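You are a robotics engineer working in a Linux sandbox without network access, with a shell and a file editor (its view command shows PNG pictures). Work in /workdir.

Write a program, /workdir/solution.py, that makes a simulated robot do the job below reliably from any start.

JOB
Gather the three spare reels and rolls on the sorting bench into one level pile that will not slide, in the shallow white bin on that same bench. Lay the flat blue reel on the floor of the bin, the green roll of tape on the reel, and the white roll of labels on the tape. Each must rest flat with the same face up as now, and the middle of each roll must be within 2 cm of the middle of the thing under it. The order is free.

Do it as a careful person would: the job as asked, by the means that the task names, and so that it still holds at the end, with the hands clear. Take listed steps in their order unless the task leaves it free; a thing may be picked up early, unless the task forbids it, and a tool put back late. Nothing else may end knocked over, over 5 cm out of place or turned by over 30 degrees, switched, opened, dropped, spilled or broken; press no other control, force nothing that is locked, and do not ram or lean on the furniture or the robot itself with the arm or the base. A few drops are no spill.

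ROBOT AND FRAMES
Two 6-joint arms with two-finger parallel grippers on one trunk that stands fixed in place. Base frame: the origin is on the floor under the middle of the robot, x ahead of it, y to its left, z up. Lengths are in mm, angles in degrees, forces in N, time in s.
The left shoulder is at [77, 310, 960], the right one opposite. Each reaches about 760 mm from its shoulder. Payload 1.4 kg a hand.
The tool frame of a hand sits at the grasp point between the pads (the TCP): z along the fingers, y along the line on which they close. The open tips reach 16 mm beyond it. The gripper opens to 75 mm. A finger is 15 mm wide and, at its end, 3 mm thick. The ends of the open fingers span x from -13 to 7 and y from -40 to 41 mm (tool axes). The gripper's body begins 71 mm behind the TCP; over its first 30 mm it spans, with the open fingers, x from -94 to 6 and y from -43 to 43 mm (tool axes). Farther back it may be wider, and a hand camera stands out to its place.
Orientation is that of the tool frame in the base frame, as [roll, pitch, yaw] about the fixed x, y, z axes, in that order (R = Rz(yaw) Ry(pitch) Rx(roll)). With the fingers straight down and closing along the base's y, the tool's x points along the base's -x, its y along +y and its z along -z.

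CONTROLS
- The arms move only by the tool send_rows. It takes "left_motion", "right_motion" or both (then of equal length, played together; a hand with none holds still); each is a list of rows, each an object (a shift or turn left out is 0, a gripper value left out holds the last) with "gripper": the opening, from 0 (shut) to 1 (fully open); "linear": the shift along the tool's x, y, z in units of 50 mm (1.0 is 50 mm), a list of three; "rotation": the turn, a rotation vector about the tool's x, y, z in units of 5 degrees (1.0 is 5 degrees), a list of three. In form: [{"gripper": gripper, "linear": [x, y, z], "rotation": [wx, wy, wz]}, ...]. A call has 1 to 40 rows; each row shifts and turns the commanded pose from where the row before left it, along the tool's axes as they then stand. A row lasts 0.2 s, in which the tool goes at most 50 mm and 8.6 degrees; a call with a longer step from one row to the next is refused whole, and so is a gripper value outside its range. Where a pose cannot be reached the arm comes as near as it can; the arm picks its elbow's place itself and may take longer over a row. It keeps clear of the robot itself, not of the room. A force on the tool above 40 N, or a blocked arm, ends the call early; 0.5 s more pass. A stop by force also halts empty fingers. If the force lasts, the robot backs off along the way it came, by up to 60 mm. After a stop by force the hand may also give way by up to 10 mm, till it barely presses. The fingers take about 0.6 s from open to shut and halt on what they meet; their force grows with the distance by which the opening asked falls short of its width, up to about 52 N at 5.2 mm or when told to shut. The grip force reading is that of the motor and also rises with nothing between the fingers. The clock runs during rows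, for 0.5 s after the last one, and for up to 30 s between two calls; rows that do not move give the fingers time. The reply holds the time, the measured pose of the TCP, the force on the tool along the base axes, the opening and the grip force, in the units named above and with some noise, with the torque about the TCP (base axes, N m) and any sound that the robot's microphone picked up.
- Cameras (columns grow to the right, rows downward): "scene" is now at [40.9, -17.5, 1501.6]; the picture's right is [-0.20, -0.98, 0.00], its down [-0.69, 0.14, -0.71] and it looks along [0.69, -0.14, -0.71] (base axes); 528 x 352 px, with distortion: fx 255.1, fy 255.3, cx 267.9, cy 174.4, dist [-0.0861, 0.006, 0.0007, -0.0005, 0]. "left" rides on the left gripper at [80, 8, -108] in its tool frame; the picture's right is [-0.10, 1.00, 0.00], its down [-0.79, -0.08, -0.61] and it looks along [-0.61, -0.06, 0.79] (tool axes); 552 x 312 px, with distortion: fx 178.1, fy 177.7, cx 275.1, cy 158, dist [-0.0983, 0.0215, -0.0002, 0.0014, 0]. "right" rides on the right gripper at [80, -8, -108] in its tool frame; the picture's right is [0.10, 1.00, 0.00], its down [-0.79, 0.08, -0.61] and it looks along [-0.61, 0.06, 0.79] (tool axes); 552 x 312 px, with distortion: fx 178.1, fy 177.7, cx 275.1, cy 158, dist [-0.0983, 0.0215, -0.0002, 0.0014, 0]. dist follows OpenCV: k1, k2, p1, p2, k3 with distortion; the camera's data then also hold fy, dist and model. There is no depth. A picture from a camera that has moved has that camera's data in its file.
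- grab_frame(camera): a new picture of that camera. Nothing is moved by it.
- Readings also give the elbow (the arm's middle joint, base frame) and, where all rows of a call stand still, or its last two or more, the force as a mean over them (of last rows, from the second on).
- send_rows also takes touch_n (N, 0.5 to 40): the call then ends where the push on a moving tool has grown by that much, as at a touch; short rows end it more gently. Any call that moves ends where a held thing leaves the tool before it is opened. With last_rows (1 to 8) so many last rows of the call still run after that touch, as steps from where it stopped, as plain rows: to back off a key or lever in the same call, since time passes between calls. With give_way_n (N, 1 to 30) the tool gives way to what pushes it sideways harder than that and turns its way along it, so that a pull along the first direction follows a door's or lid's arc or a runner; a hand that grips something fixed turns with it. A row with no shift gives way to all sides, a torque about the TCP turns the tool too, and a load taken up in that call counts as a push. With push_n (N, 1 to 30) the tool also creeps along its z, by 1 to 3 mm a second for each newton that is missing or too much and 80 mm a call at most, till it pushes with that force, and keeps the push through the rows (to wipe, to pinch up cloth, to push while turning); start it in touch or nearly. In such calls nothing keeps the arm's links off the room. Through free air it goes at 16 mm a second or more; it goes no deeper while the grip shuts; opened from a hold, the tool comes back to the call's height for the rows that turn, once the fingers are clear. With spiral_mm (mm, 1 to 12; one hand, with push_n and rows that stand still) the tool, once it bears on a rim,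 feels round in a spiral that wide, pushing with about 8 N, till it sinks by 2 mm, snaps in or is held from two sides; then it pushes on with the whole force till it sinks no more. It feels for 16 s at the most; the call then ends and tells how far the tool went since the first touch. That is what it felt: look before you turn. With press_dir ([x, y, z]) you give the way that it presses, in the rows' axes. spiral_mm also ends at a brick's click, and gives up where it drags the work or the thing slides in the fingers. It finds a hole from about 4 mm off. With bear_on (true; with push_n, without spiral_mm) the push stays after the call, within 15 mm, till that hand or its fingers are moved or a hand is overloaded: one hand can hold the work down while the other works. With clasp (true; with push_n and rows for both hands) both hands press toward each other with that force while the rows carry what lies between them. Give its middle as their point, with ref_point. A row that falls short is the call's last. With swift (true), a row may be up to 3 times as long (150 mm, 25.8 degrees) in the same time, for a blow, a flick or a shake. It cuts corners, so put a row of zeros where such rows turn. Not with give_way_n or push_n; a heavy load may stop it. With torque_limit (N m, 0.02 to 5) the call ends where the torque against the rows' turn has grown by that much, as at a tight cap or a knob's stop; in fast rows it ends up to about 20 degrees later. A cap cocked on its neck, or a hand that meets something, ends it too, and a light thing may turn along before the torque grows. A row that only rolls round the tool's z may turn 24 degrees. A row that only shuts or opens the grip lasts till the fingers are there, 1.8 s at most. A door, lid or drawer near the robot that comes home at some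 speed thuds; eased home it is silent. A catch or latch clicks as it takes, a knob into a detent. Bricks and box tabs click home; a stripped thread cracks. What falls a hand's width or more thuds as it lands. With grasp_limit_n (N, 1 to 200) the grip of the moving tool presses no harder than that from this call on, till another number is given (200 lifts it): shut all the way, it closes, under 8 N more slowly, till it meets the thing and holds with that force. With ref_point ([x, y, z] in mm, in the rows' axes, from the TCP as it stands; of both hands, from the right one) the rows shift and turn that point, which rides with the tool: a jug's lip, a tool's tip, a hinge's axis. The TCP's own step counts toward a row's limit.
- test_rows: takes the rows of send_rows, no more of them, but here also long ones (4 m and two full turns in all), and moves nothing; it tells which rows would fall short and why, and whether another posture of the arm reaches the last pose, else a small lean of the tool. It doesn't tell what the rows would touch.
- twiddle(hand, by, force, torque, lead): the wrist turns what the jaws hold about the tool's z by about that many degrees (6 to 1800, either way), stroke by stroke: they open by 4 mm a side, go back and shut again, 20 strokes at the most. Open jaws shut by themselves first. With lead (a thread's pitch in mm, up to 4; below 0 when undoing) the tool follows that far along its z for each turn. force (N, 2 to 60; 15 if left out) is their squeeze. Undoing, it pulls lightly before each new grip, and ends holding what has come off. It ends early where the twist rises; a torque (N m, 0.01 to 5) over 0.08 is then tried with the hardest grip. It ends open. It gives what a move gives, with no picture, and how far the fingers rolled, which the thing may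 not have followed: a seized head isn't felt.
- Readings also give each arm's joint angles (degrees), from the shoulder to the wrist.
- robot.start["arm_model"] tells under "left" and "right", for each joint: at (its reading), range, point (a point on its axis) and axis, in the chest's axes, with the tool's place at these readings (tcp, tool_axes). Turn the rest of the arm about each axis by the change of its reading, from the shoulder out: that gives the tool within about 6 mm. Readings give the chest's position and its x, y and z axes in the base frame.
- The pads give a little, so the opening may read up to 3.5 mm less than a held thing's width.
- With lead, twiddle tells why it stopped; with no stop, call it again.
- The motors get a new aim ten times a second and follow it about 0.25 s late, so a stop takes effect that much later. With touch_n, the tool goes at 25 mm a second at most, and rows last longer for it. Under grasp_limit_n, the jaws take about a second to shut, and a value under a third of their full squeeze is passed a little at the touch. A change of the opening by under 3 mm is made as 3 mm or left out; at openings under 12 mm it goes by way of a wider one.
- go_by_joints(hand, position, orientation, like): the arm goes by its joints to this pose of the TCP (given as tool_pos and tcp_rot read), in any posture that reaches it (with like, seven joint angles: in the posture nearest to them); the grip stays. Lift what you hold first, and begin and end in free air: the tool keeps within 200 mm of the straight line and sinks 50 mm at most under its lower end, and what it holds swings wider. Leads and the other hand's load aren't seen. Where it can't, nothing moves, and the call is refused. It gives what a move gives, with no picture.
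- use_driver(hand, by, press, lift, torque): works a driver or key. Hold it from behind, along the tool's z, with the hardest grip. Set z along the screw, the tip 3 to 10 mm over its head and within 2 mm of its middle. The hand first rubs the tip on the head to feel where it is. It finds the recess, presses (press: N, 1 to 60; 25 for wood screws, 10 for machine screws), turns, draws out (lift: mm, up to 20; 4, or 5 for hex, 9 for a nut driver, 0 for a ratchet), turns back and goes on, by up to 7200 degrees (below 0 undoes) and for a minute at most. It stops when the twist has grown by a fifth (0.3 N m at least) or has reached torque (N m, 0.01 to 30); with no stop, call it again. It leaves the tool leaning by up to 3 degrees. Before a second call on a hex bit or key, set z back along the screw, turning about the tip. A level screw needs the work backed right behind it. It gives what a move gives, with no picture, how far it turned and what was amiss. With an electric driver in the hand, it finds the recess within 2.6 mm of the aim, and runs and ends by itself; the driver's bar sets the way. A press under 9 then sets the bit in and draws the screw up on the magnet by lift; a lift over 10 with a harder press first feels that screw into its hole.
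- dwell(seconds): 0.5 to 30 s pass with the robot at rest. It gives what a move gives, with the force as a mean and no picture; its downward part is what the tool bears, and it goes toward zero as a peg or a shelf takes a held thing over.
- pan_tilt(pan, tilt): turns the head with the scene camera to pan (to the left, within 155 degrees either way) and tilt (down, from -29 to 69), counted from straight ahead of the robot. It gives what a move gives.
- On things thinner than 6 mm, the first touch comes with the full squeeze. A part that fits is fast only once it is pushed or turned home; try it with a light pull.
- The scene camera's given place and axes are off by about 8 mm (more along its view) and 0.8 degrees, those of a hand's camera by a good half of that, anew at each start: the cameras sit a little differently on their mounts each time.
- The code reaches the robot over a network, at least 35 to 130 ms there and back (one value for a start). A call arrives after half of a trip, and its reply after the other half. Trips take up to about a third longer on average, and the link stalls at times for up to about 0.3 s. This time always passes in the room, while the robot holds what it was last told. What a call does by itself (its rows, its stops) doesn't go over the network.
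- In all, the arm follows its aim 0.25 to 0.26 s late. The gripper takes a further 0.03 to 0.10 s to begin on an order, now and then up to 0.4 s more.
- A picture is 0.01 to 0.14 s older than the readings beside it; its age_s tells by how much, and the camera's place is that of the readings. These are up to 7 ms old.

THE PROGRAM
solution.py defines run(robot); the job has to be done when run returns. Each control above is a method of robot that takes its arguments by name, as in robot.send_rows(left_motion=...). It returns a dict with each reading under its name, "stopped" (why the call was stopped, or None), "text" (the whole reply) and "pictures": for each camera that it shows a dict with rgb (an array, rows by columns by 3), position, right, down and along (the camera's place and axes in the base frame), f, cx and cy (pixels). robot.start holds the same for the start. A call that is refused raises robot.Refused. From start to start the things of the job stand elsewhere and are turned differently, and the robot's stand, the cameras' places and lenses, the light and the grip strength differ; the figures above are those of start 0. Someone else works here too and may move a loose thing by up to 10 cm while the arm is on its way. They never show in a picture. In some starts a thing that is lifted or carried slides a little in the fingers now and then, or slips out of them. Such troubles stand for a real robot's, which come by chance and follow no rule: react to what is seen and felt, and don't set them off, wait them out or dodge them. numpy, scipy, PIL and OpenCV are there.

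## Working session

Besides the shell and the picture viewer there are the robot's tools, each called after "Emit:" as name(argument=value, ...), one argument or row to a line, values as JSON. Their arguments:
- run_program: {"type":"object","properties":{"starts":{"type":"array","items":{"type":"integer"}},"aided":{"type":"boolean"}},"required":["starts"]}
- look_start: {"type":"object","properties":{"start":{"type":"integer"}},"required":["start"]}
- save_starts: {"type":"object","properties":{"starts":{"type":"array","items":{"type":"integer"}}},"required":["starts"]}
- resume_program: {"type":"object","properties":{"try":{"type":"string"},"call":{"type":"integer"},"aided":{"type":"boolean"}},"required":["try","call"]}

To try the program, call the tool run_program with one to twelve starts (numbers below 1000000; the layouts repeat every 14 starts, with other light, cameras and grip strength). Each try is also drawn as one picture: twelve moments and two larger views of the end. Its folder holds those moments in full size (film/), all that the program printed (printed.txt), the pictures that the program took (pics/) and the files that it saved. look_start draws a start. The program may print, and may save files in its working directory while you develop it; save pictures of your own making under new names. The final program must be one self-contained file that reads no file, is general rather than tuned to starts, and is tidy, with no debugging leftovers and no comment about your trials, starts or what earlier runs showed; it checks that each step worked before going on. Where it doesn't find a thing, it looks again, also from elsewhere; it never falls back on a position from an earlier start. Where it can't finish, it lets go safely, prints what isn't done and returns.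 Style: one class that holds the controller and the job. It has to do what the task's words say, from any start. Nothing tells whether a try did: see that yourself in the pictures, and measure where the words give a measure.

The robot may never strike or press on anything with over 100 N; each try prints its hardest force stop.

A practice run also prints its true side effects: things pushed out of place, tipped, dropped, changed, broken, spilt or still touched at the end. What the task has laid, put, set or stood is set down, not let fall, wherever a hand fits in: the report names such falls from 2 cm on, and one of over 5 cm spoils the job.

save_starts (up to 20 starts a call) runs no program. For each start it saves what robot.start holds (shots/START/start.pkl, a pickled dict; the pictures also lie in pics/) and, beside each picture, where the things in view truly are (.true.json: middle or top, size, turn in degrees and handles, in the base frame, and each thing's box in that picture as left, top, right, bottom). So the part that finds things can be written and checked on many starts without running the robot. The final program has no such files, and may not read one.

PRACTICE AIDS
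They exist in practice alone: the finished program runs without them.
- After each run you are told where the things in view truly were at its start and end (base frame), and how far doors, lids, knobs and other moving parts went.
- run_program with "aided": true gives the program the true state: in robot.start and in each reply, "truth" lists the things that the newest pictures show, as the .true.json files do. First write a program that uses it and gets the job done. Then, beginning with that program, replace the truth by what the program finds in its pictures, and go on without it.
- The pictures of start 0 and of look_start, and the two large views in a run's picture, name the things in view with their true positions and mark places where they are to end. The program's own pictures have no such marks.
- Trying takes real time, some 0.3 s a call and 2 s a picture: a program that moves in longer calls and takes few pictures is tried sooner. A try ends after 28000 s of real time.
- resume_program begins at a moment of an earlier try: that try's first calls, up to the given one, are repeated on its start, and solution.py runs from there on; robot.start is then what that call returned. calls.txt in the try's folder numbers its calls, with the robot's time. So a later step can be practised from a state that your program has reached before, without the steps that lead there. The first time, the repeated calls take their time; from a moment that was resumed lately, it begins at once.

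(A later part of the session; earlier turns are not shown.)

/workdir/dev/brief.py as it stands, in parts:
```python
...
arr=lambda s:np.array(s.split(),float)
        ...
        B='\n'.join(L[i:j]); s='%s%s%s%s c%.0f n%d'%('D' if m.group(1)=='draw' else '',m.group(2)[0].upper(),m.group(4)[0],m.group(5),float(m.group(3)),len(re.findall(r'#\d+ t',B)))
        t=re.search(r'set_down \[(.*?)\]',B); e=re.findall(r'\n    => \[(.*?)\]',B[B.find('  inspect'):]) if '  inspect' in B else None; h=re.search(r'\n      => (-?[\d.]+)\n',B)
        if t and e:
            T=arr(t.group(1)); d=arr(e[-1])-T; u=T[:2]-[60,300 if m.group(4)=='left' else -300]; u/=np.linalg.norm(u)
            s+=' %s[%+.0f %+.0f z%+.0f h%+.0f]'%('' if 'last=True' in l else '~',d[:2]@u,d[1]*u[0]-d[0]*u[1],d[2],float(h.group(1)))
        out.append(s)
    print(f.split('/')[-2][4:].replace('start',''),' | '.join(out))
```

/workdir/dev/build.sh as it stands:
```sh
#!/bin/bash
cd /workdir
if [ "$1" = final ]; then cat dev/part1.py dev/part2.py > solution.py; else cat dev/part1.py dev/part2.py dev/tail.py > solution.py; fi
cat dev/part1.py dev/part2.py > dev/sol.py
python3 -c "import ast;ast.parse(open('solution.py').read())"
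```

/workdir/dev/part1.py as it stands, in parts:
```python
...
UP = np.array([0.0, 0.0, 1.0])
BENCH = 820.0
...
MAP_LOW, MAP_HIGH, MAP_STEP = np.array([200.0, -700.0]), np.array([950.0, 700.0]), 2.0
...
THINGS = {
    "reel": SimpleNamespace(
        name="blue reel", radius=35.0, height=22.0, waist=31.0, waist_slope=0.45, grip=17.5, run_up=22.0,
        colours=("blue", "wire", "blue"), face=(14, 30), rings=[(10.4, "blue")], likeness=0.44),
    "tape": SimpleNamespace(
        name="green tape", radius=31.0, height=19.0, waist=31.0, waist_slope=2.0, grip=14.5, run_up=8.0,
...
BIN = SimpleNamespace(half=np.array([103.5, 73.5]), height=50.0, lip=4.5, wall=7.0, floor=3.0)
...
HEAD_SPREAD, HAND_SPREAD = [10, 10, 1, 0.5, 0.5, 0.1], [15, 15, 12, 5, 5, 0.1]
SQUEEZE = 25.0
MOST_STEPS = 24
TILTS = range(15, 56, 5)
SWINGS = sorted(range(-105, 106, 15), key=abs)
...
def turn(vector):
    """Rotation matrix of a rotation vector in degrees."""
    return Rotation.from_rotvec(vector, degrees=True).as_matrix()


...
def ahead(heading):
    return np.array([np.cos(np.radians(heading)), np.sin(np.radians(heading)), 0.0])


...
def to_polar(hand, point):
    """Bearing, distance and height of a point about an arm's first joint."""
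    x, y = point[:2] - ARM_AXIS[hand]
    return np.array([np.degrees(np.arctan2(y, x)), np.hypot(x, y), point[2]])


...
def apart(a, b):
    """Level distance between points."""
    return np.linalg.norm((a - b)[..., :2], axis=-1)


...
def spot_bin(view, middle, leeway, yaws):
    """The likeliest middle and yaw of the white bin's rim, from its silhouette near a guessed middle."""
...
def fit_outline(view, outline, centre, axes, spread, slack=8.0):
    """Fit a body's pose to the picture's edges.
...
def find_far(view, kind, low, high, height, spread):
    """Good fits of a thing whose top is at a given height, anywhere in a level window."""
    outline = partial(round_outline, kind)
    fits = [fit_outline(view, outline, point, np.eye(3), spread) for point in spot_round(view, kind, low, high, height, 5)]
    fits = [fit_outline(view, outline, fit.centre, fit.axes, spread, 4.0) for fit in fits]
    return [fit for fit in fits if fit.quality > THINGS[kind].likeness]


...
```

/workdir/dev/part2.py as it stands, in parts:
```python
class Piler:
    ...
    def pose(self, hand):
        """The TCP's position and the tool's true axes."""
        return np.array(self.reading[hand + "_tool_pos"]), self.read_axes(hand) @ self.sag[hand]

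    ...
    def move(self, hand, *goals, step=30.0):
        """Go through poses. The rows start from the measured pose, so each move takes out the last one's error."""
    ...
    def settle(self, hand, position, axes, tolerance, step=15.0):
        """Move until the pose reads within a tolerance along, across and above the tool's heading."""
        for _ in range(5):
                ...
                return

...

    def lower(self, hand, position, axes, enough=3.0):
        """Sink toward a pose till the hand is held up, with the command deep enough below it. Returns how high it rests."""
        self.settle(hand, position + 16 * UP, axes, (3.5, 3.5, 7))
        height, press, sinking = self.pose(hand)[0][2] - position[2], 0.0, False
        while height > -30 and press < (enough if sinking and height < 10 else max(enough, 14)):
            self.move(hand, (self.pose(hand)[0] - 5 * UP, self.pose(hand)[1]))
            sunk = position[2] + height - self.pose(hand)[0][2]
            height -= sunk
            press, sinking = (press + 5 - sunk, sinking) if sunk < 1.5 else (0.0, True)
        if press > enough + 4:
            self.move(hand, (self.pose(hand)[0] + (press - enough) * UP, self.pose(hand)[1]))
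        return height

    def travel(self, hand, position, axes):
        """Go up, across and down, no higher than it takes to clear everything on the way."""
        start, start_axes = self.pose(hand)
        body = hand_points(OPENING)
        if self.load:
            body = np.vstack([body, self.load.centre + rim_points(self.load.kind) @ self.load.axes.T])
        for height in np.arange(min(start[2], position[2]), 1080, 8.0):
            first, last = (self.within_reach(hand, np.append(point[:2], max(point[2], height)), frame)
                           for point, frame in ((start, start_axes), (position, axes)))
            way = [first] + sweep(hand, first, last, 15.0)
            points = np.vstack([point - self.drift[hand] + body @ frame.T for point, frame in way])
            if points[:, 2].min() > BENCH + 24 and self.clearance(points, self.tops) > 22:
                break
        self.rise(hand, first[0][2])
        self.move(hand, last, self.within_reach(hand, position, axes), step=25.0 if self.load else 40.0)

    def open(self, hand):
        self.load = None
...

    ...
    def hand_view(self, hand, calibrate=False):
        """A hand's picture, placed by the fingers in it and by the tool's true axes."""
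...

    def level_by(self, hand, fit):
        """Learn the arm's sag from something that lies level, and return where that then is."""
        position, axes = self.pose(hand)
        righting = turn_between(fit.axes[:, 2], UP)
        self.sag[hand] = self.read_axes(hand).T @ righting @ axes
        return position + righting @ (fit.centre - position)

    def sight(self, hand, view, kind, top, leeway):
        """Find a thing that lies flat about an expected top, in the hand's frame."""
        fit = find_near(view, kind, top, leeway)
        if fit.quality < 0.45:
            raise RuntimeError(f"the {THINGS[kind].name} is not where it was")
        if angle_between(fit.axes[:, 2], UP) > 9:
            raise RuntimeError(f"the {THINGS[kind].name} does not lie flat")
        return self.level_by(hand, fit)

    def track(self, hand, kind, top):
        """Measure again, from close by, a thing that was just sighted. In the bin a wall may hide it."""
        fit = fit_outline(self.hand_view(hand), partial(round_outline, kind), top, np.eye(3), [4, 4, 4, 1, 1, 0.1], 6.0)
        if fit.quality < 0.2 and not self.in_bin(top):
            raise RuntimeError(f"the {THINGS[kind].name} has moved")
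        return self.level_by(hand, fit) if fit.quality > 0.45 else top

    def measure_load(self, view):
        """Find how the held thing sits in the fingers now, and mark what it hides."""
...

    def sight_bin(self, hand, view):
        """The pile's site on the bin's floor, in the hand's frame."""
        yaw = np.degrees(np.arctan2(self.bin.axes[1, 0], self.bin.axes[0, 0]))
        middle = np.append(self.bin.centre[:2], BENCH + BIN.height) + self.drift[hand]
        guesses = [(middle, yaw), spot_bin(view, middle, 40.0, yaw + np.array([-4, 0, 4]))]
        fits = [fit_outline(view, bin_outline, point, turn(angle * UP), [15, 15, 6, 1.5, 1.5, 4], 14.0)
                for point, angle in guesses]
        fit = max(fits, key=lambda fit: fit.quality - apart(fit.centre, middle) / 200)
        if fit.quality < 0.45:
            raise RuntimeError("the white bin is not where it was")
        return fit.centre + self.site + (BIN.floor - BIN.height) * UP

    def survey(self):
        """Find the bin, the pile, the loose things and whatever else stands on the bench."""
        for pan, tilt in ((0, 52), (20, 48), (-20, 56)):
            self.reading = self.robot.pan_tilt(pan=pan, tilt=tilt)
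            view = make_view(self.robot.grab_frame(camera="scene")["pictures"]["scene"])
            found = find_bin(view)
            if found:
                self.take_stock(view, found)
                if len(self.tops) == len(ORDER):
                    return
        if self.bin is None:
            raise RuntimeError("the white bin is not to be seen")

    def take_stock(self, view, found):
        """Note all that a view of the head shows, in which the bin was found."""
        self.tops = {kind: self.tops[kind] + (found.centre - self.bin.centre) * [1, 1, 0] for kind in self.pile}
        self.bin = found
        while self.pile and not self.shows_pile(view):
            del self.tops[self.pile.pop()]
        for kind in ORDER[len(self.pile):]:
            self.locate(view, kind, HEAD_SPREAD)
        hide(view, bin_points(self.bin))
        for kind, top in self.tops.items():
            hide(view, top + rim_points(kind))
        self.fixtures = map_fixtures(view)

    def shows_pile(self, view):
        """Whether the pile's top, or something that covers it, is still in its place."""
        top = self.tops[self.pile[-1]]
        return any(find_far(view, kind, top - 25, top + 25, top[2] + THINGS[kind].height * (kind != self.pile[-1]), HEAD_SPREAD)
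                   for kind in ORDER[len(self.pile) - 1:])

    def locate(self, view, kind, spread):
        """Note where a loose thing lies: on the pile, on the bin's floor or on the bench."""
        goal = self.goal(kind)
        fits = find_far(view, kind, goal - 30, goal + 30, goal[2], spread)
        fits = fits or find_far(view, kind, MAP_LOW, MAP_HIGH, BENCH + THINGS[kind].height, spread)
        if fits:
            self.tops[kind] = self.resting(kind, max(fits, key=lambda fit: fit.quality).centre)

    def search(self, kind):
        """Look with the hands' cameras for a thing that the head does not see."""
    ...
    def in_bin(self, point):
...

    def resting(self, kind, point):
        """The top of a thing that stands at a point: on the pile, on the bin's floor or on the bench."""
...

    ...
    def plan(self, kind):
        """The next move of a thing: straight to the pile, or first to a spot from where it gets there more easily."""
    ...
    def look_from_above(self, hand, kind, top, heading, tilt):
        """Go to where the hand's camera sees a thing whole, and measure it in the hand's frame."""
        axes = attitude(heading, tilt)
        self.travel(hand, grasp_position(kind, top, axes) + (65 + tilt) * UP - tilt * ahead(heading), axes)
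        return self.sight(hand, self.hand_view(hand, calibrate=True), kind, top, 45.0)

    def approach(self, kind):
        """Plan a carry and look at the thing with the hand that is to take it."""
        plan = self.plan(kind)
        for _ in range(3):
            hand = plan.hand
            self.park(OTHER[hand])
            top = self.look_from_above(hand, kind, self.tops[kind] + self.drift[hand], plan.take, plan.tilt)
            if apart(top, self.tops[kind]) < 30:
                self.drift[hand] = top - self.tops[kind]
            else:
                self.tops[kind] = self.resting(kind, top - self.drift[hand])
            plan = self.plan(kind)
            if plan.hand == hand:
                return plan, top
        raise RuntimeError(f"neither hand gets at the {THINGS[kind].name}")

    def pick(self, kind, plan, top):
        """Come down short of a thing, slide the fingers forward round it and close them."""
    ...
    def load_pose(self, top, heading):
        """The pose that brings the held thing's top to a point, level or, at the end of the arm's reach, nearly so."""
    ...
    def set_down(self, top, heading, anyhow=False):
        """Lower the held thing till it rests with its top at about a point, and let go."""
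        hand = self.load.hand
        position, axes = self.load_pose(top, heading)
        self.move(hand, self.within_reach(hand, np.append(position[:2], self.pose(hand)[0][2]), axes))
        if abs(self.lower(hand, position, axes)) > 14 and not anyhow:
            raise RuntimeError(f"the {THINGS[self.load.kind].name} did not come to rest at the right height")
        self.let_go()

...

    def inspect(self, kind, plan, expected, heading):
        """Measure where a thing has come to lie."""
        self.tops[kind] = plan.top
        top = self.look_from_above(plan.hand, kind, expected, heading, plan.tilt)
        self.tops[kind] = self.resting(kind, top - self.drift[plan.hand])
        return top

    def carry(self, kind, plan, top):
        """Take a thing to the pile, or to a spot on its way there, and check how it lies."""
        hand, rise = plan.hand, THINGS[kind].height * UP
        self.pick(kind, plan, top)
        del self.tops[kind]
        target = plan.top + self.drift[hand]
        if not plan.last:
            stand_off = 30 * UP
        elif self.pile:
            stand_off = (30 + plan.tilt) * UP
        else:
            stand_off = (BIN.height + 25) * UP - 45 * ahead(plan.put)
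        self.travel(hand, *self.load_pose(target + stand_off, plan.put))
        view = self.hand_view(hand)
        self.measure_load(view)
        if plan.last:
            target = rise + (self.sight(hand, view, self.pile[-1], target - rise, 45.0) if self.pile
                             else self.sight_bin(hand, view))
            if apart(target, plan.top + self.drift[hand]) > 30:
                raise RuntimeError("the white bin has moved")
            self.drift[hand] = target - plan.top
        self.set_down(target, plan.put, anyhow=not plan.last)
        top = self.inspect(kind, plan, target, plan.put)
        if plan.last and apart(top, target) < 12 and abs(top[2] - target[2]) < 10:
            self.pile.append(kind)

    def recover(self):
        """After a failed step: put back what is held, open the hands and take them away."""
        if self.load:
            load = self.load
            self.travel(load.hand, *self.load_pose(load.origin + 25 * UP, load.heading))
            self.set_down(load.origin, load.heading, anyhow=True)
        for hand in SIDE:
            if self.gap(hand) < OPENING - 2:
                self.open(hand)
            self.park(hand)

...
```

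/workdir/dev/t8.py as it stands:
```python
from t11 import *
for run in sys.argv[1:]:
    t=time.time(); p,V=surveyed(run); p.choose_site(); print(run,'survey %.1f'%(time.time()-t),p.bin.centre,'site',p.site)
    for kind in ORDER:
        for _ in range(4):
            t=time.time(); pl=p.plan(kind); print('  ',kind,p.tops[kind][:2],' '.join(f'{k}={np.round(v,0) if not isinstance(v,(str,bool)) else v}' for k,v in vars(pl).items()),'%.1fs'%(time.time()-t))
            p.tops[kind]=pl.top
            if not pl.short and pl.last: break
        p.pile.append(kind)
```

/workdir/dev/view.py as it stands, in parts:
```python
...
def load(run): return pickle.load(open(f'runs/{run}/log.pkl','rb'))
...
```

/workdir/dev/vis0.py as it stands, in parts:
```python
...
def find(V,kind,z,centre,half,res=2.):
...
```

```bash
cd /workdir && cp dev/part1.py dev/part1_v3.py && cp dev/part2.py dev/part2_v3.py && python3 - <<'E'
def rep(s,a,b):
    assert s.count(a)==1,(s.count(a),a); return s.replace(a,b)
p=open('dev/part2.py').read()
p=rep(p,'''    def level_by(self, hand, fit):
        """Learn the arm's sag from something that lies level, and return where that then is."""''','''    def level_by(self, hand, view, fit):
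        """Learn the arm's sag from something that lies level, right the view, and return where the thing then is."""''')
p=rep(p,'''        return position + righting @ (fit.centre - position)
''','''        view.origin, view.axes = position + righting @ (view.origin - position), view.axes @ righting.T
        return position + righting @ (fit.centre - position)
''')
p=rep(p,'''        return self.level_by(hand, fit)

''','''        return self.level_by(hand, view, fit)

''')
p=rep(p,'''        fit = fit_outline(self.hand_view(hand), partial(round_outline, kind), top, np.eye(3), [4, 4, 4, 1, 1, 0.1], 6.0)
''','''        view = self.hand_view(hand)
        fit = fit_outline(view, partial(round_outline, kind), top, np.eye(3), [4, 4, 4, 1, 1, 0.1], 6.0)
''')
p=rep(p,'return self.level_by(hand, fit) if','return self.level_by(hand, view, fit) if')
a=p.index('    def sight_bin'); b=p.index('    def survey')
p=p[:a]+'''    def align_to_bin(self, hand, view):
        """Take the hand's drift from the bin's outline in its view. Returns whether the bin shows well enough."""
        yaw = np.degrees(np.arctan2(self.bin.axes[1, 0], self.bin.axes[0, 0]))
        middle = np.append(self.bin.centre[:2], BENCH + BIN.height)
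        expected = middle + self.drift[hand]
        guesses = [(expected, yaw), spot_bin(view, expected, 40.0, yaw + np.array([-4, 0, 4]))]
        fits = [fit_outline(view, bin_outline, point, turn(angle * UP), [15, 15, 6, 1.5, 1.5, 4], 14.0)
                for point, angle in guesses]
        fit = max(fits, key=lambda fit: fit.quality - apart(fit.centre, expected) / 200)
        if fit.quality > 0.7:
            self.drift[hand] = fit.centre - middle
        return fit.quality > 0.7

    def sight_goal(self, hand, view, kind):
        """Where the held thing's top is to come in the pile, in the hand's frame."""
        expected = self.goal(kind) + self.drift[hand]
        if self.pile:
            rise, under = THINGS[kind].height * UP, self.tops[self.pile[-1]]
            goal = self.sight(hand, view, self.pile[-1], expected - rise, 45.0) + rise
            self.drift[hand] = goal - rise - under
            self.align_to_bin(hand, view)
            under[:2] = (goal - self.drift[hand])[:2]
        elif self.align_to_bin(hand, view):
            goal = self.goal(kind) + self.drift[hand]
        else:
            raise RuntimeError("the white bin is not where it was")
        if apart(goal, expected) > 30:
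            self.drift[hand] = np.zeros(3)
            raise RuntimeError("the white bin has moved")
        return goal

'''+p[b:]
p=rep(p,'''        while self.pile and not self.shows_pile(view):''','''        while self.pile and self.shows_loose(view, self.pile[-1]):''')
a=p.index('    def shows_pile'); b=p.index('    def locate')
p=p[:a]+'''    def shows_loose(self, view, kind):
        """Whether a thing of the pile is gone from its place and lies elsewhere."""
        top = self.tops[kind]
        return (not find_far(view, kind, top - 25, top + 25, top[2], HEAD_SPREAD)
                and bool(find_far(view, kind, MAP_LOW, MAP_HIGH, BENCH + THINGS[kind].height, HEAD_SPREAD)))

'''+p[b:]
p=rep(p,'''        """Go to where the hand's camera sees a thing whole, and measure it in the hand's frame."""''','''        """Go to where the hand's camera sees a thing whole. Returns the view and the thing's top in the hand's frame."""''')
p=rep(p,'''        return self.sight(hand, self.hand_view(hand, calibrate=True), kind, top, 45.0)
''','''        view = self.hand_view(hand, calibrate=True)
        return view, self.sight(hand, view, kind, top, 45.0)
''')
p=rep(p,'            top = self.look_from_above(hand, kind, self.tops','            _, top = self.look_from_above(hand, kind, self.tops')
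a=p.index('    def inspect'); b=p.index('    def recover')
p=p[:a]+'''    def inspect(self, kind, plan, expected, heading):
        """Measure where a thing has come to lie; in the bin, against the bin in the same picture."""
        self.tops[kind] = plan.top
        view, top = self.look_from_above(plan.hand, kind, expected, heading, plan.tilt)
        if self.in_bin(plan.top):
            self.align_to_bin(plan.hand, view)
        self.tops[kind] = self.resting(kind, top - self.drift[plan.hand])
        return top - self.drift[plan.hand]

    def carry(self, kind, plan, top):
        """Take a thing to the pile, or to a spot on its way there, and check how it lies."""
        hand = plan.hand
        self.pick(kind, plan, top)
        del self.tops[kind]
        target = plan.top + self.drift[hand]
        if not plan.last:
            stand_off = 30 * UP
        elif self.pile:
            stand_off = (30 + plan.tilt) * UP
        else:
            stand_off = (BIN.height + 25) * UP - 45 * ahead(plan.put)
        self.travel(hand, *self.load_pose(target + stand_off, plan.put))
        view = self.hand_view(hand)
        self.measure_load(view)
        if plan.last:
            target = self.sight_goal(hand, view, kind)
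        self.set_down(target, plan.put, anyhow=not plan.last)
        error = self.inspect(kind, plan, target, plan.put) - self.goal(kind)
        if np.hypot(*error[:2]) < 13 and abs(error[2]) < 10:
            self.pile.append(kind)

'''+p[b:]
a=p.index('    def lower'); b=p.index('    def travel')
p=p[:a]+'''    def lower(self, hand, position, axes):
        """Sink toward a pose till the hand is held up. Returns how high above the pose it rests.

        The joints' friction also stalls the hand, so a stall that comes early has to stand a deeper command.
        """
        self.settle(hand, position + 16 * UP, axes, (3.5, 3.5, 7))
        height, press, sinking = self.pose(hand)[0][2] - position[2], 0.0, False
        while height > -30 and press < (3 if sinking and height < 10 else 14):
            self.move(hand, (self.pose(hand)[0] - 5 * UP, self.pose(hand)[1]))
            sunk = position[2] + height - self.pose(hand)[0][2]
            height -= sunk
            press, sinking = (press + 5 - sunk, sinking) if sunk < 1.5 else (0.0, True)
        if press > 7:
            self.move(hand, (self.pose(hand)[0] + (press - 3) * UP, self.pose(hand)[1]))
        return height

'''+p[b:]
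p=rep(p,'''        """Lower the held thing till it rests with its top at about a point, and let go."""
        hand = self.load.hand
        position, axes = self.load_pose(top, heading)
''','''        """Lower the held thing till it rests with its top at about a point, and let go."""
        hand = self.load.hand
        position, axes = self.load_pose(top - CREEP * ahead(to_polar(hand, top)[0]), heading)
''')
open('dev/part2.py','w').write(p)
p=open('dev/part1.py').read()
p=rep(p,'SQUEEZE = 25.0\n','SQUEEZE = 25.0\nCREEP = 3.0  # how far the soft arm slides outward as it sets a thing down\n')
open('dev/part1.py','w').write(p)
t=open('dev/tail.py').read().replace('sight_bin','sight_goal align_to_bin'); open('dev/tail.py','w').write(t)
b=open('dev/brief.py').read()
a=b.index("        t=re.search(r'set_down"); c=b.index("        out.append(s)")
b=b[:a]+'''        h=re.search(r'\\n      => (-?[\\d.]+)\\n',B[B.find('  set_down'):]); P=[x for x in L[i:j] if ' PIC ' in x]
        if h and 'last=True' in l and '  inspect' in B:
            g=lambda k:arr(re.search(k+r'\\[(.*?)\\]',P[-1]).group(1)) if k+'[' in P[-1] else np.full(3,np.nan)
            d=g(m.group(2))-g(dict(reel='bin',tape='reel',labels='tape')[m.group(2)]); u=g('bin')[:2]-[60,300 if m.group(4)=='left' else -300]; u/=np.linalg.norm(u)
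            s+=' [%+.0f %+.0f h%+.0f]'%(d[:2]@u,d[1]*u[0]-d[0]*u[1],float(h.group(1)))+' a%d/%d'%(B.count('=> True'),B.count('align_to_bin'))
'''+b[c:]
open('dev/brief.py','w').write(b)
E
dev/build.sh; python3 dev/brief.py '012*' | head -3; python3 dev/t8.py 012_start41 | cut -c1-150
```

```text
14 Rl30 c19 n1 | !blue reel is not where it was. | Rl15 c14 n23 | Rr40 c8 n24 [-7 +0 h-1] a0/0 | Tr40 c7 n21 [+4 -1 h+2] a0/0 | Lr45 c9 n23 [+4 +1 h+2] a0/0
15 Rl55 c28 n25 | Rr20 c4 n24 [-1 -6 h-0] a0/0 | Tl30 c5 n22 [+6 -1 h+3] a0/0 | Lr30 c4 n22 [-0 +1 h+1] a0/0
16 Rl20 c10 n21 | Rr20 c3 n21 [+0 -5 h+0] a0/0 | Tr30 c6 n20 [+3 -1 h+2] a0/0 | Lr30 c4 n24 [+3 -1 h-1] a0/0
012_start41 survey 1.6 [659.1 -64.2 869.1] site [0. 0. 0.]
   reel [576.  196.2] cost=23.0 hand=left tilt=20 take=-11.0 short=0 put=-17.0 top=[520. 160. 842.] last=False 0.4s
   reel [520. 160.] cost=17.0 hand=right tilt=45 take=45.0 short=0 put=6.0 top=[659. -64. 845.] last=True 0.4s
   tape [525.8 -34.2] cost=10.0 hand=right tilt=45 take=30.0 short=0 put=21.0 top=[659. -64. 864.] last=True 0.0s
   labels [ 669.  -333.4] cost=12.0 hand=right tilt=50 take=-33.0 short=0 put=21.0 top=[659. -64. 909.] last=True 0.5s
```

```bash
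cd /workdir; wc -l dev/part1.py dev/part2.py dev/tail.py solution.py; cat dev/build.sh; cat dev/part1.py
```

```text
   493 dev/part1.py
   538 dev/part2.py
    75 dev/tail.py
  1106 solution.py
  2212 total
#!/bin/bash
cd /workdir
if [ "$1" = final ]; then cat dev/part1.py dev/part2.py > solution.py; else cat dev/part1.py dev/part2.py dev/tail.py > solution.py; fi
cat dev/part1.py dev/part2.py > dev/sol.py
python3 -c "import ast;ast.parse(open('solution.py').read())"
"""Pile the blue reel, the green tape and the white label roll in the white bin.

The head camera maps the bench. Every grasp and every set-down is then steered by the
hand's own camera, which is first calibrated on the fingers that it sees.
Lengths are in mm, angles in degrees.
"""
from functools import partial
from itertools import product
from types import SimpleNamespace

import cv2
import numpy as np
from scipy.spatial.transform import Rotation

UP = np.array([0.0, 0.0, 1.0])
BENCH = 820.0
TALL, LOW = 135.0, 45.0
MAP_LOW, MAP_HIGH, MAP_STEP = np.array([200.0, -700.0]), np.array([950.0, 700.0]), 2.0

# waist: the radius at half height, whose edges show in views flatter than waist_slope.
# grip: how far below the top the fingertips reach. run_up: how far short of the thing the fingers come down.
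# colours: of the top, the waist and the foot. face: the radii between which the top has its colour.
# rings: inner edges of coloured rings on the top. likeness: the least quality of a fit from afar.
THINGS = {
    "reel": SimpleNamespace(
        name="blue reel", radius=35.0, height=22.0, waist=31.0, waist_slope=0.45, grip=17.5, run_up=22.0,
        colours=("blue", "wire", "blue"), face=(14, 30), rings=[(10.4, "blue")], likeness=0.44),
    "tape": SimpleNamespace(
        name="green tape", radius=31.0, height=19.0, waist=31.0, waist_slope=2.0, grip=14.5, run_up=8.0,
        colours=("lime", "lime", "green"), face=(23, 28), rings=[(20.5, "lime"), (16.6, "cream")], likeness=0.25),
    "labels": SimpleNamespace(
        name="white label roll", radius=30.0, height=45.0, waist=26.0, waist_slope=2.0, grip=21.0, run_up=8.0,
        colours=("white", "white", "white"), face=(14, 26), rings=[(10.4, "white")], likeness=0.65),
}
ORDER = ("reel", "tape", "labels")
BIN = SimpleNamespace(half=np.array([103.5, 73.5]), height=50.0, lip=4.5, wall=7.0, floor=3.0)

ARM_AXIS = {"left": np.array([60.0, 300.0]), "right": np.array([60.0, -300.0])}
SIDE = {"left": 1.0, "right": -1.0}
OTHER = {"left": "right", "right": "left"}
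OPENING = 75.0
PINCH, TIP, CAMERA_EDGE = np.array([[0.0, 0.0, 12.0], [7.0, 0.0, 16.0], [90.0, 0.0, -100.0]])
EASY_STRETCH, FULL_STRETCH = 496.0, 506.0
HEAD_SPREAD, HAND_SPREAD = [10, 10, 1, 0.5, 0.5, 0.1], [15, 15, 12, 5, 5, 0.1]
SQUEEZE = 25.0
CREEP = 3.0  # how far the soft arm slides outward as it sets a thing down
MOST_STEPS = 24
TILTS = range(15, 56, 5)
SWINGS = sorted(range(-105, 106, 15), key=abs)


# ---------------------------------------------------------------- geometry

def unit(vector):
    return vector / np.linalg.norm(vector, axis=-1, keepdims=True)


def turn(vector):
    """Rotation matrix of a rotation vector in degrees."""
    return Rotation.from_rotvec(vector, degrees=True).as_matrix()


def turn_between(start, end):
    """The smallest rotation that takes one direction to another."""
    return Rotation.align_vectors([end], [start])[0].as_matrix()


def angle_between(a, b):
    return float(np.degrees(np.arccos(np.clip(unit(a) @ unit(b), -1, 1))))


def ahead(heading):
    return np.array([np.cos(np.radians(heading)), np.sin(np.radians(heading)), 0.0])


def attitude(heading, tilt):
    """Tool axes that close level, with the fingers tilted from straight down toward a heading."""
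    return turn(heading * UP) @ turn([0, -tilt, 0]) @ np.diag([-1.0, 1.0, -1.0])


def heading_frame(axes):
    """The level directions along and across a tool's heading, and up, as rows."""
    return np.array([np.cross(axes[:, 1], UP), axes[:, 1], UP])


def to_polar(hand, point):
    """Bearing, distance and height of a point about an arm's first joint."""
    x, y = point[:2] - ARM_AXIS[hand]
    return np.array([np.degrees(np.arctan2(y, x)), np.hypot(x, y), point[2]])


def from_polar(hand, bearing, distance, height):
    return np.append(ARM_AXIS[hand], height) + distance * ahead(bearing)


def stretch(hand, position, axes):
    """How far the wrist is from the shoulder in a pose; infinite where the wrist cannot bend to it."""
    upper, fore, elbow_offset = 264.0, 252.3, 13.8
    bearing, distance, height = to_polar(hand, position - 166.4 * axes[:, 2] - 44.0 * axes[:, 0])
    link = unit(np.array([axes[:, 2] @ ahead(bearing), axes[2, 2]]))
    wrist = np.array([distance - 20.0, height - 960.0]) - 74.0 * link
    span = np.linalg.norm(wrist)
    if not 150 < span < upper + fore:
        return np.inf
    fore_slope = np.arctan2(wrist[1], wrist[0]) - np.arccos((fore**2 + span**2 - upper**2) / (2 * fore * span))
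    bend = np.degrees(fore_slope - np.arctan2(link[1], link[0])) - elbow_offset
    return span if abs(bend) < 78 else np.inf


def sweep(hand, start, end, step):
    """Poses from one (position, axes) to another, swung about the arm's first joint."""
    a, b = to_polar(hand, start[0]), to_polar(hand, end[0])
    first, last = turn(-a[0] * UP) @ start[1], turn(-b[0] * UP) @ end[1]
    twist = Rotation.from_matrix(first.T @ last).as_rotvec(degrees=True)
    length = np.linalg.norm((b - a) * [np.radians(max(a[1], b[1])), 1, 1])
    count = int(np.ceil(max(length / step, (np.linalg.norm(twist) + abs(b[0] - a[0])) / 6, 1e-3)))
    poses = []
    for part in np.arange(1, count + 1) / count:
        polar = a + part * (b - a)
        poses.append((from_polar(hand, *polar), turn(polar[0] * UP) @ first @ turn(part * twist)))
    return poses


def finger_points(gap, side):
    """Points on one finger's inner and outer faces, in the tool frame."""
    sections = ((16, 3), (4, 5), (-12, 8), (-26, 13), (-45, 19), (-65, 25))
    return np.array([(x, side * (gap / 2 + y), z) for z, thick in sections for y in (0, thick)
                     for x in np.linspace(7, 0.74 * (z - 13) - 7, 3)])


def hand_points(gap):
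    """Points on the fingers, the gripper's body and its camera, in the tool frame."""
    body = [(x, y, z) for x in (6, -44, -94) for y in (-45, -15, 15, 45) for z in (-71, -101)]
    wrist = [(-44 + 35 * x, 35 * y, z) for x, y, _ in map(ahead, range(0, 360, 60)) for z in (-140, -190)]
    stalk = [(x, y, -112) for x in (25, 45, 65) for y in (-12, 12)]
    camera = [(x, y, z) for x, z in ((70, -114), (90, -100), (103, -118)) for y in (-20, 0, 20)]
    return np.vstack([finger_points(gap, 1), finger_points(gap, -1), body, wrist, stalk, camera])


def rim_points(kind):
    """Points round a thing's top and foot, from the middle of its top."""
    thing = THINGS[kind]
    return np.array([thing.radius * ahead(angle) - z * UP for angle in range(0, 360, 30) for z in (0, thing.height)])


def grasp_position(kind, top, axes, short=0.0):
    """Where the TCP stands to pinch a thing's sides, with the tips and the camera clear of what it rests on."""
    thing = THINGS[kind]
    depth = min(thing.grip, thing.height - 10 + (axes @ (CAMERA_EDGE - TIP))[2])
    return top + ((axes @ (PINCH - TIP))[2] - depth) * UP - axes @ PINCH - short * heading_frame(axes)[0]


def strain(room, span):
    """The cost of a pose that leaves little room round the hand or stretches the arm far."""
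    return (max(22 - room, 0) / 4) ** 2 + (max(span - EASY_STRETCH + 8, 0) / 7) ** 2


def least(grasps):
    return min((cost for cost, _ in grasps.values()), default=100.0)


def apart(a, b):
    """Level distance between points."""
    return np.linalg.norm((a - b)[..., :2], axis=-1)


# ---------------------------------------------------------------- pictures

def ramp(value, zero, one):
    return np.clip((value - zero) / (one - zero), 0, 1).astype(np.float32)


def make_view(picture):
    """A picture with its camera and with colour maps, taken relative to the bench's green mat."""
    rgb = picture["rgb"].astype(np.float32)
    soft = cv2.GaussianBlur(rgb, (0, 0), 0.8)
    log = np.log(soft + 10)
    tones = np.dstack([log[..., 0] - log[..., 1], log[..., 2] - log[..., 1], log[..., 1]])
    red, blue, _ = np.moveaxis(tones, -1, 0)
    mat = (red < -0.35) & (-0.6 < blue) & (blue < -0.08) & (blue > red + 0.1)
    red, blue, light = np.moveaxis(tones - (np.median(tones[mat], 0) if mat.sum() > 500 else [-0.6, -0.26, 4.7]), -1, 0)
    maps = {
        "mat": ramp(red, 0.35, 0.2) * ramp(np.abs(blue), 0.3, 0.18) * ramp(light, -1.0, -0.75),
        "blue": ramp(blue - 0.5 * red, 0.22, 0.65),
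        "lime": ramp(0.7 * red - 1.3 * blue, 0.12, 0.26) * ramp(red, 0.45, 0.2),
        "white": ramp(red, 0.2, 0.4) * ramp(np.abs(blue - 0.26), 0.42, 0.25) * ramp(light, -0.3, 0.15)
        * ramp(red - blue, 0.72, 0.55),
        "cream": ramp(red, 0.25, 0.55) * ramp(blue, 0.25, 0.1) * ramp(light, -1.1, -0.4),
        "brown": ramp(red - blue, 0.6, 0.8) * ramp(red, 0.5, 0.7),
        "black": ramp(light, -0.25, -0.6) * ramp(blue, 0.9, 0.6),
        "bright": soft.mean(-1),
    }
    maps["wire"] = np.maximum(maps["brown"], ramp(red, 0.25, 0.5) * ramp(blue, 0.55, 0.35) * ramp(light, -0.4, -0.8))
    maps["green"] = 0.6 * ramp(red, 0.35, 0.2) * ramp(blue, 0.45, 0.2) + 0.4 * maps["lime"]
    return SimpleNamespace(rgb=rgb, maps=maps, shown=np.ones(rgb.shape[:2], np.float32),
                           origin=np.array(picture["position"], float),
                           axes=np.array([picture["right"], picture["down"], picture["along"]], float),
                           focal=np.array([picture["f"], picture.get("fy", picture["f"])]),
                           middle=np.array([picture["cx"], picture["cy"]]), dist=picture.get("dist", np.zeros(5)))


def project(view, points):
    local = (points - view.origin) @ view.axes.T
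    depth = np.maximum(local[..., 2], 1.0)
    x, y = local[..., 0] / depth, local[..., 1] / depth
    k1, k2, p1, p2, k3 = view.dist
    r2 = np.minimum(x * x + y * y, 5.0)
    gain = 1 + r2 * (k1 + r2 * (k2 + r2 * k3))
    bent = np.stack([x * gain + 2 * p1 * x * y + p2 * (r2 + 2 * x * x),
                     y * gain + 2 * p2 * x * y + p1 * (r2 + 2 * y * y)], -1)
    return np.clip(bent * view.focal + view.middle, -2000, 2000)


def sample(image, pixels):
    pixels = pixels.astype(np.float32)
    return cv2.remap(image, pixels[..., 0], pixels[..., 1], cv2.INTER_LINEAR)


def hide(view, points):
    """Mark the part of the picture that a body in front of the camera covers."""
    hull = cv2.convexHull(np.round(project(view, points)).astype(np.int32))
    cv2.fillConvexPoly(view.shown, hull, 0)
    cv2.polylines(view.shown, [hull], True, 0, 4)


def level_grid(low, high, height, step=MAP_STEP):
    x, y = np.meshgrid(np.arange(low[0], high[0], step), np.arange(low[1], high[1], step), indexing="ij")
    return np.dstack([x, y, np.full_like(x, height)])


def mean_under(image, mask):
    return cv2.filter2D(image, -1, mask.astype(np.float32) / mask.sum())


def peaks(points, scores, spacing, count):
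    """The best-scored points, some distance apart."""
    found = []
    while len(found) < count and len(points):
        found.append(points[scores.argmax()])
        far = np.linalg.norm(points - found[-1], axis=1) > spacing
        points, scores = points[far], scores[far]
    return found


def spot_round(view, kind, low, high, top, count):
    """The likeliest middles of a thing's top face at a given height."""
    thing, border = THINGS[kind], 24
    grid = level_grid(low - border * MAP_STEP, high + border * MAP_STEP, top)
    pixels = project(view, grid)
    colour, bright = sample(view.maps[thing.colours[0]], pixels), sample(view.maps["bright"], pixels)
    radius = np.hypot(*np.mgrid[-border:border + 1, -border:border + 1]) * MAP_STEP
    face = mean_under(colour, (radius >= thing.face[0]) & (radius <= thing.face[1]))
    beyond = mean_under(colour, np.abs(radius - thing.radius - 9) < 3)
    hub = mean_under(bright, radius < 6) / (mean_under(bright, (radius > 14) & (radius < 26)) + 1)
    hollow = np.maximum(ramp(hub, 0.95, 0.6), ramp(mean_under(colour, radius < 8), 0.6, 0.2))
    score = ramp(face, 0.3, 0.8) * hollow * (1 - 0.7 * beyond)
    likely = np.pad(score[border:-border, border:-border] > 0.1, border)
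    return peaks(grid[likely], score[likely], 25.0, count)


def spot_bin(view, middle, leeway, yaws):
    """The likeliest middle and yaw of the white bin's rim, from its silhouette near a guessed middle."""
    step, border = 4.0, 60
    grid = level_grid(middle - leeway - border * step, middle + leeway + border * step, middle[2], step)
    pixels = project(view, grid)
    contrast = sample((view.maps["white"] - 0.5) * view.shown, pixels)
    eye = view.origin - middle
    best = (-1.0, None, None)
    for yaw in yaws:
        rim = bin_corners(BIN.half, 0.0) @ turn(yaw * UP).T
        foot = bin_corners(BIN.half - BIN.lip, -BIN.height) @ turn(yaw * UP).T
        foot = eye + (foot - eye) * eye[2] / (eye[2] + BIN.height)
        hull = cv2.convexHull(np.round(np.vstack([rim, foot])[:, 1::-1] / step + border).astype(np.int32))
        shape = cv2.fillConvexPoly(np.zeros((2 * border + 1,) * 2, np.uint8), hull, 1)
        band = np.ones((9, 9), np.uint8)
        score = mean_under(contrast, shape - cv2.erode(shape, band)) - mean_under(contrast, cv2.dilate(shape, band) - shape)
        score = score[border:-border, border:-border]
        cell = np.unravel_index(score.argmax(), score.shape)
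        if score[cell] > best[0]:
            best = (score[cell], grid[border:-border, border:-border][cell], yaw)
    return best[1:]


def bin_corners(half, z):
    return np.array([[x * half[0], y * half[1], z] for x, y in ((1, 1), (1, -1), (-1, -1), (-1, 1))])


def round_outline(kind, eye):
    """The edges of a thing that an eye in the thing's frame sees: (points, along, outward, colour)."""
    thing = THINGS[kind]
    facing, distance = np.arctan2(eye[1], eye[0]), np.hypot(eye[0], eye[1])
    limit = np.arccos(min(thing.radius / distance, 0.9))
    near, far = np.linspace(0.15 - limit, limit - 0.15, 16), np.linspace(limit, 2 * np.pi - limit, 26)

    def arc(radius, z, angles, rise, colour, sign=1):
        out = np.column_stack([np.cos(facing + angles), np.sin(facing + angles), 0 * angles])
        return radius * out + z * UP, np.cross(UP, out), sign * out + rise * UP, colour

    top, waist, foot = thing.colours
    edges = [arc(thing.radius, 0, far if eye[2] > 0 else near, 1, top),
             arc(thing.radius, -thing.height, near if eye[2] > -thing.height else far, -1, foot)]
    if waist != top:
        edges.append(arc(thing.radius, -1.5, near, -1, top))
    if eye[2] < thing.waist_slope * (distance - thing.radius):
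        for sign in (1, -1):
            out = np.tile(ahead(np.degrees(facing + sign * np.arccos(thing.waist / distance))), (4, 1))
            points = thing.waist * out - np.linspace(0.35, 0.65, 4)[:, None] * thing.height * UP
            edges.append((points, np.tile(UP, (4, 1)), out, waist))
    if eye[2] > 0.25 * distance:
        edges += [arc(radius, 0, np.linspace(0, 2 * np.pi, 20, endpoint=False), 0, colour, -1)
                  for radius, colour in thing.rings]
    return edges


def bin_outline(eye):
    """The bin's silhouette: the foot of the walls that face the eye and the rim of the others."""
    edges = []
    for axis, sign in ((0, 1), (0, -1), (1, 1), (1, -1)):
        out, along = sign * np.eye(3)[axis], np.eye(3)[1 - axis]
        foot_shows = (eye @ out - BIN.half[axis]) * BIN.height > BIN.lip * eye[2]
        half, z = (BIN.half - BIN.lip, -BIN.height) if foot_shows else (BIN.half, 0.0)
        points = half[axis] * out + z * UP + np.linspace(-0.9, 0.9, 20)[:, None] * half[1 - axis] * along
        edges.append((points, np.tile(along, (20, 1)), np.tile(out, (20, 1)), "white"))
    return edges


def finger_outline(gap, _eye):
    """The inner and outer edges of both fingers as the hand's camera sees them, in the tool frame."""
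    z = np.linspace(10, -24, 14)
    inner = np.column_stack([np.interp(z, [-26, -2, 13], [-35.5, -19.8, -6.9]), 0 * z + gap / 2 + 0.4, z])
    outer = np.column_stack([0 * z + 6.5, gap / 2 + np.interp(z, [-24, -12, 10], [12.2, 7.4, 3.5]), z])
    edges = []
    for side in (1, -1):
        for line, out in ((inner, -side), (outer, side)):
            points = line * [1, side, 1]
            edges.append((points, unit(np.gradient(points, axis=0)), np.tile([0.0, out, 0.0], (len(z), 1)), "black"))
    return edges


def find_edges(view, pixels, normals, colour, width):
    """How far along each normal an edge lies that has the colour inside it, and how sure that is (0 to 1)."""
    steps = np.arange(-width - 2, width + 2.01, 0.5)
    probes = pixels[:, None] + steps[:, None] * normals[:, None]
    aside = normals[:, None, ::-1] * [1, -1]
    rgb = sum(sample(view.rgb, probes + k * aside) for k in (-1, 0, 1)) / 3
    slope = np.linalg.norm(rgb[:, 4:] - rgb[:, :-4], axis=-1)
    slope = (slope[:, :-2] + 2 * slope[:, 1:-1] + slope[:, 2:]) / 4
    before, at, after = slope[:, :-2], slope[:, 1:-1], slope[:, 2:]
    member = sample(view.maps[colour], probes)
    inside, drop, steps = member[:, :-8], member[:, :-8] - member[:, 8:], steps[4:-4]
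    sure = np.where(drop > 0.25, 1.0, 0.5 * (inside > 0.5) * (at > 12)) * (at > 7) * (at >= np.maximum(before, after))
    score = sure * np.sqrt(at) * (0.3 + drop) * np.exp(-0.5 * (steps / width) ** 2)
    best = (np.arange(len(pixels)), score.argmax(1))
    fraction = 0.25 * (before - after)[best] / np.minimum((before - 2 * at + after)[best], -1e-6)
    return steps[best[1]] + np.clip(fraction, -0.25, 0.25), sure[best]


def fit_outline(view, outline, centre, axes, spread, slack=8.0):
    """Fit a body's pose to the picture's edges.

    spread is the doubt in the given pose (three shifts, three turns) and slack how far off, in mm,
    an edge is looked for. The result's quality is the share of the outline that lies on an edge.
    """
    state, prior = np.zeros(6), np.diag(1 / np.square(spread, dtype=float))
    size = np.array(view.rgb.shape[1::-1])
    widest = slack * view.focal[0] / np.linalg.norm(centre - view.origin)

    def pixels_of(points, at):
        return project(view, centre + at[:3] + points @ (turn(at[3:]) @ axes).T)

    for width in (max(widest, 3), max(0.6 * widest, 2.5), max(0.3 * widest, 2.5), 2, 2):
        edges = outline((view.origin - centre - state[:3]) @ turn(state[3:]) @ axes)
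        points, along, outward = (np.vstack([edge[i] for edge in edges]) for i in range(3))
        colours = np.concatenate([[edge[3]] * len(edge[0]) for edge in edges])
        pixels = pixels_of(points, state)
        normals = unit((pixels_of(points + 0.2 * along, state) - pixels)[:, ::-1] * [1, -1] + 1e-9)
        normals *= np.where(np.sum(normals * (pixels_of(points + 0.2 * outward, state) - pixels), 1) < 0, -1, 1)[:, None]
        offsets, found = np.zeros((2, len(points)))
        for colour in set(colours):
            rows = colours == colour
            offsets[rows], found[rows] = find_edges(view, pixels[rows], normals[rows], colour, width)
        shown = np.all((pixels > 5) & (pixels < size - 6), 1) & (sample(view.shown, pixels[None])[0] > 0.5)
        found *= shown & np.all((pixels > width + 3) & (pixels < size - width - 4), 1)
        slopes = np.column_stack([np.sum((pixels_of(points, state + 0.1 * nudge) - pixels) * normals, 1) / 0.1
                                  for nudge in np.eye(6)])
        change = np.zeros(6)
        for scale in np.maximum(0.5, width * 0.7 ** np.arange(7)):
            weights = 2 * found / (1 + ((offsets - slopes @ change) / scale) ** 2) ** 2
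            stiffness = slopes.T @ (slopes * weights[:, None]) + prior
            change = np.linalg.solve(stiffness, slopes.T @ (weights * offsets) - prior @ state)
        state = state + change
    good = found * (np.abs(offsets - slopes @ change) < 1.0)
    return SimpleNamespace(centre=centre + state[:3], axes=turn(state[3:]) @ axes, quality=good.sum() / max(shown.sum(), 0.6 * len(good)),
                           doubt=np.sqrt(np.diag(np.linalg.inv(stiffness))), pixels=pixels, good=good)


def scan_outline(view, edges, points, count):
    """Those of many points where an unturned outline lies best on the picture's edges."""
    support = np.zeros(len(points))
    for line, _, outward, colour in edges:
        pixels = project(view, points[:, None] + line[::2])
        across = 2 * unit(project(view, points.mean(0) + line[::2] + outward[::2]) - project(view, points.mean(0) + line[::2]))
        inside, outside = (sample(view.maps[colour], pixels + way) for way in (-across, across))
        contrast = np.linalg.norm(sample(view.rgb, pixels - across) - sample(view.rgb, pixels + across), axis=-1)
        support += np.sum(sample(view.shown, pixels) * (inside - outside + inside * ramp(contrast, 8, 40)), 1)
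    return peaks(points, support, 7.0, count)


def find_near(view, kind, top, leeway):
    """The best fit of a thing that lies about flat, within some distance of an expected top."""
    outline, size = partial(round_outline, kind), leeway // 10 * 10 + 20
    lattice = np.mgrid[-size:size + 1:2.5, -size:size + 1:2.5, -size:size + 1:10].reshape(3, -1).T
    shifts = lattice @ turn_between(UP, top - view.origin).T
    points = top + shifts[(apart(shifts, 0) <= leeway + 5) & (np.abs(shifts[:, 2]) <= 16)]
    fits = [fit_outline(view, outline, point, np.eye(3), HAND_SPREAD, 3.0)
            for point in scan_outline(view, outline(view.origin - top), points, 4)]
    return max(fits, key=lambda fit: fit.quality - angle_between(fit.axes[:, 2], UP) / 100)


def find_held(view, kind, top, axes):
    """The best fit of a held thing, which may have slid down in the fingers."""
    fits = [fit_outline(view, partial(round_outline, kind), top - drop * UP, axes, [4, 4, 4, 4, 4, 0.1], 5.0)
            for drop in (0, 5, 10, 15)]
    return max(fits, key=lambda fit: fit.quality - np.linalg.norm(fit.centre - top) / 150)


def find_far(view, kind, low, high, height, spread):
    """Good fits of a thing whose top is at a given height, anywhere in a level window."""
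    outline = partial(round_outline, kind)
    fits = [fit_outline(view, outline, point, np.eye(3), spread) for point in spot_round(view, kind, low, high, height, 5)]
    fits = [fit_outline(view, outline, fit.centre, fit.axes, spread, 4.0) for fit in fits]
    return [fit for fit in fits if fit.quality > THINGS[kind].likeness]


def find_bin(view):
    """The pose of the white bin's rim in a view of the whole bench, or None."""
    grid = level_grid(MAP_LOW, MAP_HIGH, BENCH + BIN.height, 4.0)
    white = cv2.blur(sample(view.maps["white"], project(view, grid)), (33, 33))
    middle, yaw = spot_bin(view, grid[np.unravel_index(white.argmax(), white.shape)], 130.0, range(0, 180, 5))
    fit = fit_outline(view, bin_outline, middle, turn(yaw * UP), [15, 15, 3, 0.3, 0.3, 4], 10.0)
    return fit if fit.quality > 0.45 else None


def find_fingers(view, gap):
    """Fit the open fingers in a view that is given in the tool frame."""
    points, _, outward = (np.vstack([edge[i] for edge in finger_outline(gap, None)]) for i in range(3))
    shifts = np.mgrid[-12:13:2, -12:13:2, -16:17:4].reshape(3, -1).T.astype(float)
    inside, outside = (sample(view.maps["black"], project(view, points + way * outward + shifts[:, None]))
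                       for way in (-1.5, 1.5))
    shift = shifts[(inside - outside).mean(1).argmax()]
    return fit_outline(view, partial(finger_outline, gap), shift, np.eye(3), [6, 6, 8, 0.01, 0.01, 0.01], 3.0)


def bin_points(pose):
    """The corners of the bin's rim and foot."""
    return pose.centre + np.vstack([bin_corners(BIN.half, 0.0), bin_corners(BIN.half, -BIN.height)]) @ pose.axes.T


def beyond_rim(pose, points):
    """Level distance of points outside the bin's outer edge, negative within it."""
    excess = np.abs((points - pose.centre) @ pose.axes)[..., :2] - BIN.half
    return np.linalg.norm(np.maximum(excess, 0), axis=-1) + np.minimum(excess.max(-1), 0)


def map_fixtures(view):
    """Distance maps of the bench's edge and of the tall and low things on it, but for what the view hides."""
    def seen(image, height):
        return sample(image, project(view, level_grid(MAP_LOW, MAP_HIGH, BENCH + height))) > 0.5

    def tidy(mask, size):
        return cv2.morphologyEx(mask.astype(np.uint8), cv2.MORPH_OPEN, np.ones((size, size), np.uint8))

    def distance_to(mask):
        return cv2.distanceTransform((mask == 0).astype(np.uint8), cv2.DIST_L2, 5) * MAP_STEP

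    def filled(mask):
        for contour in cv2.findContours(mask, cv2.RETR_EXTERNAL, cv2.CHAIN_APPROX_SIMPLE)[0]:
            cv2.fillConvexPoly(mask, cv2.convexHull(contour), 1)
        return mask

    mat = tidy(seen(view.maps["mat"], 0), 15)
    bench = cv2.fillConvexPoly(np.zeros_like(mat), cv2.convexHull(cv2.findNonZero(mat)), 1)
    covered = 1 - view.maps["mat"]
    boxes = cv2.morphologyEx(np.maximum(view.maps["blue"], view.maps["brown"]), cv2.MORPH_CLOSE, np.ones((9, 9), np.uint8))
    tall = filled(tidy(bench & seen(covered * view.shown, 0) & seen(boxes, 50) & seen(boxes, 100), 9))
    low = tidy(bench & seen(covered * view.shown, 0) & seen(covered * view.shown, 15), 7)
    return SimpleNamespace(edge=distance_to(bench == 0), tall=distance_to(tall), low=distance_to(low))


def map_cells(points):
    """Indices of points in the maps of the bench."""
    cells = np.round((np.clip(points[..., :2], MAP_LOW, MAP_HIGH - MAP_STEP) - MAP_LOW) / MAP_STEP).astype(int)
    return cells[..., 0], cells[..., 1]
```

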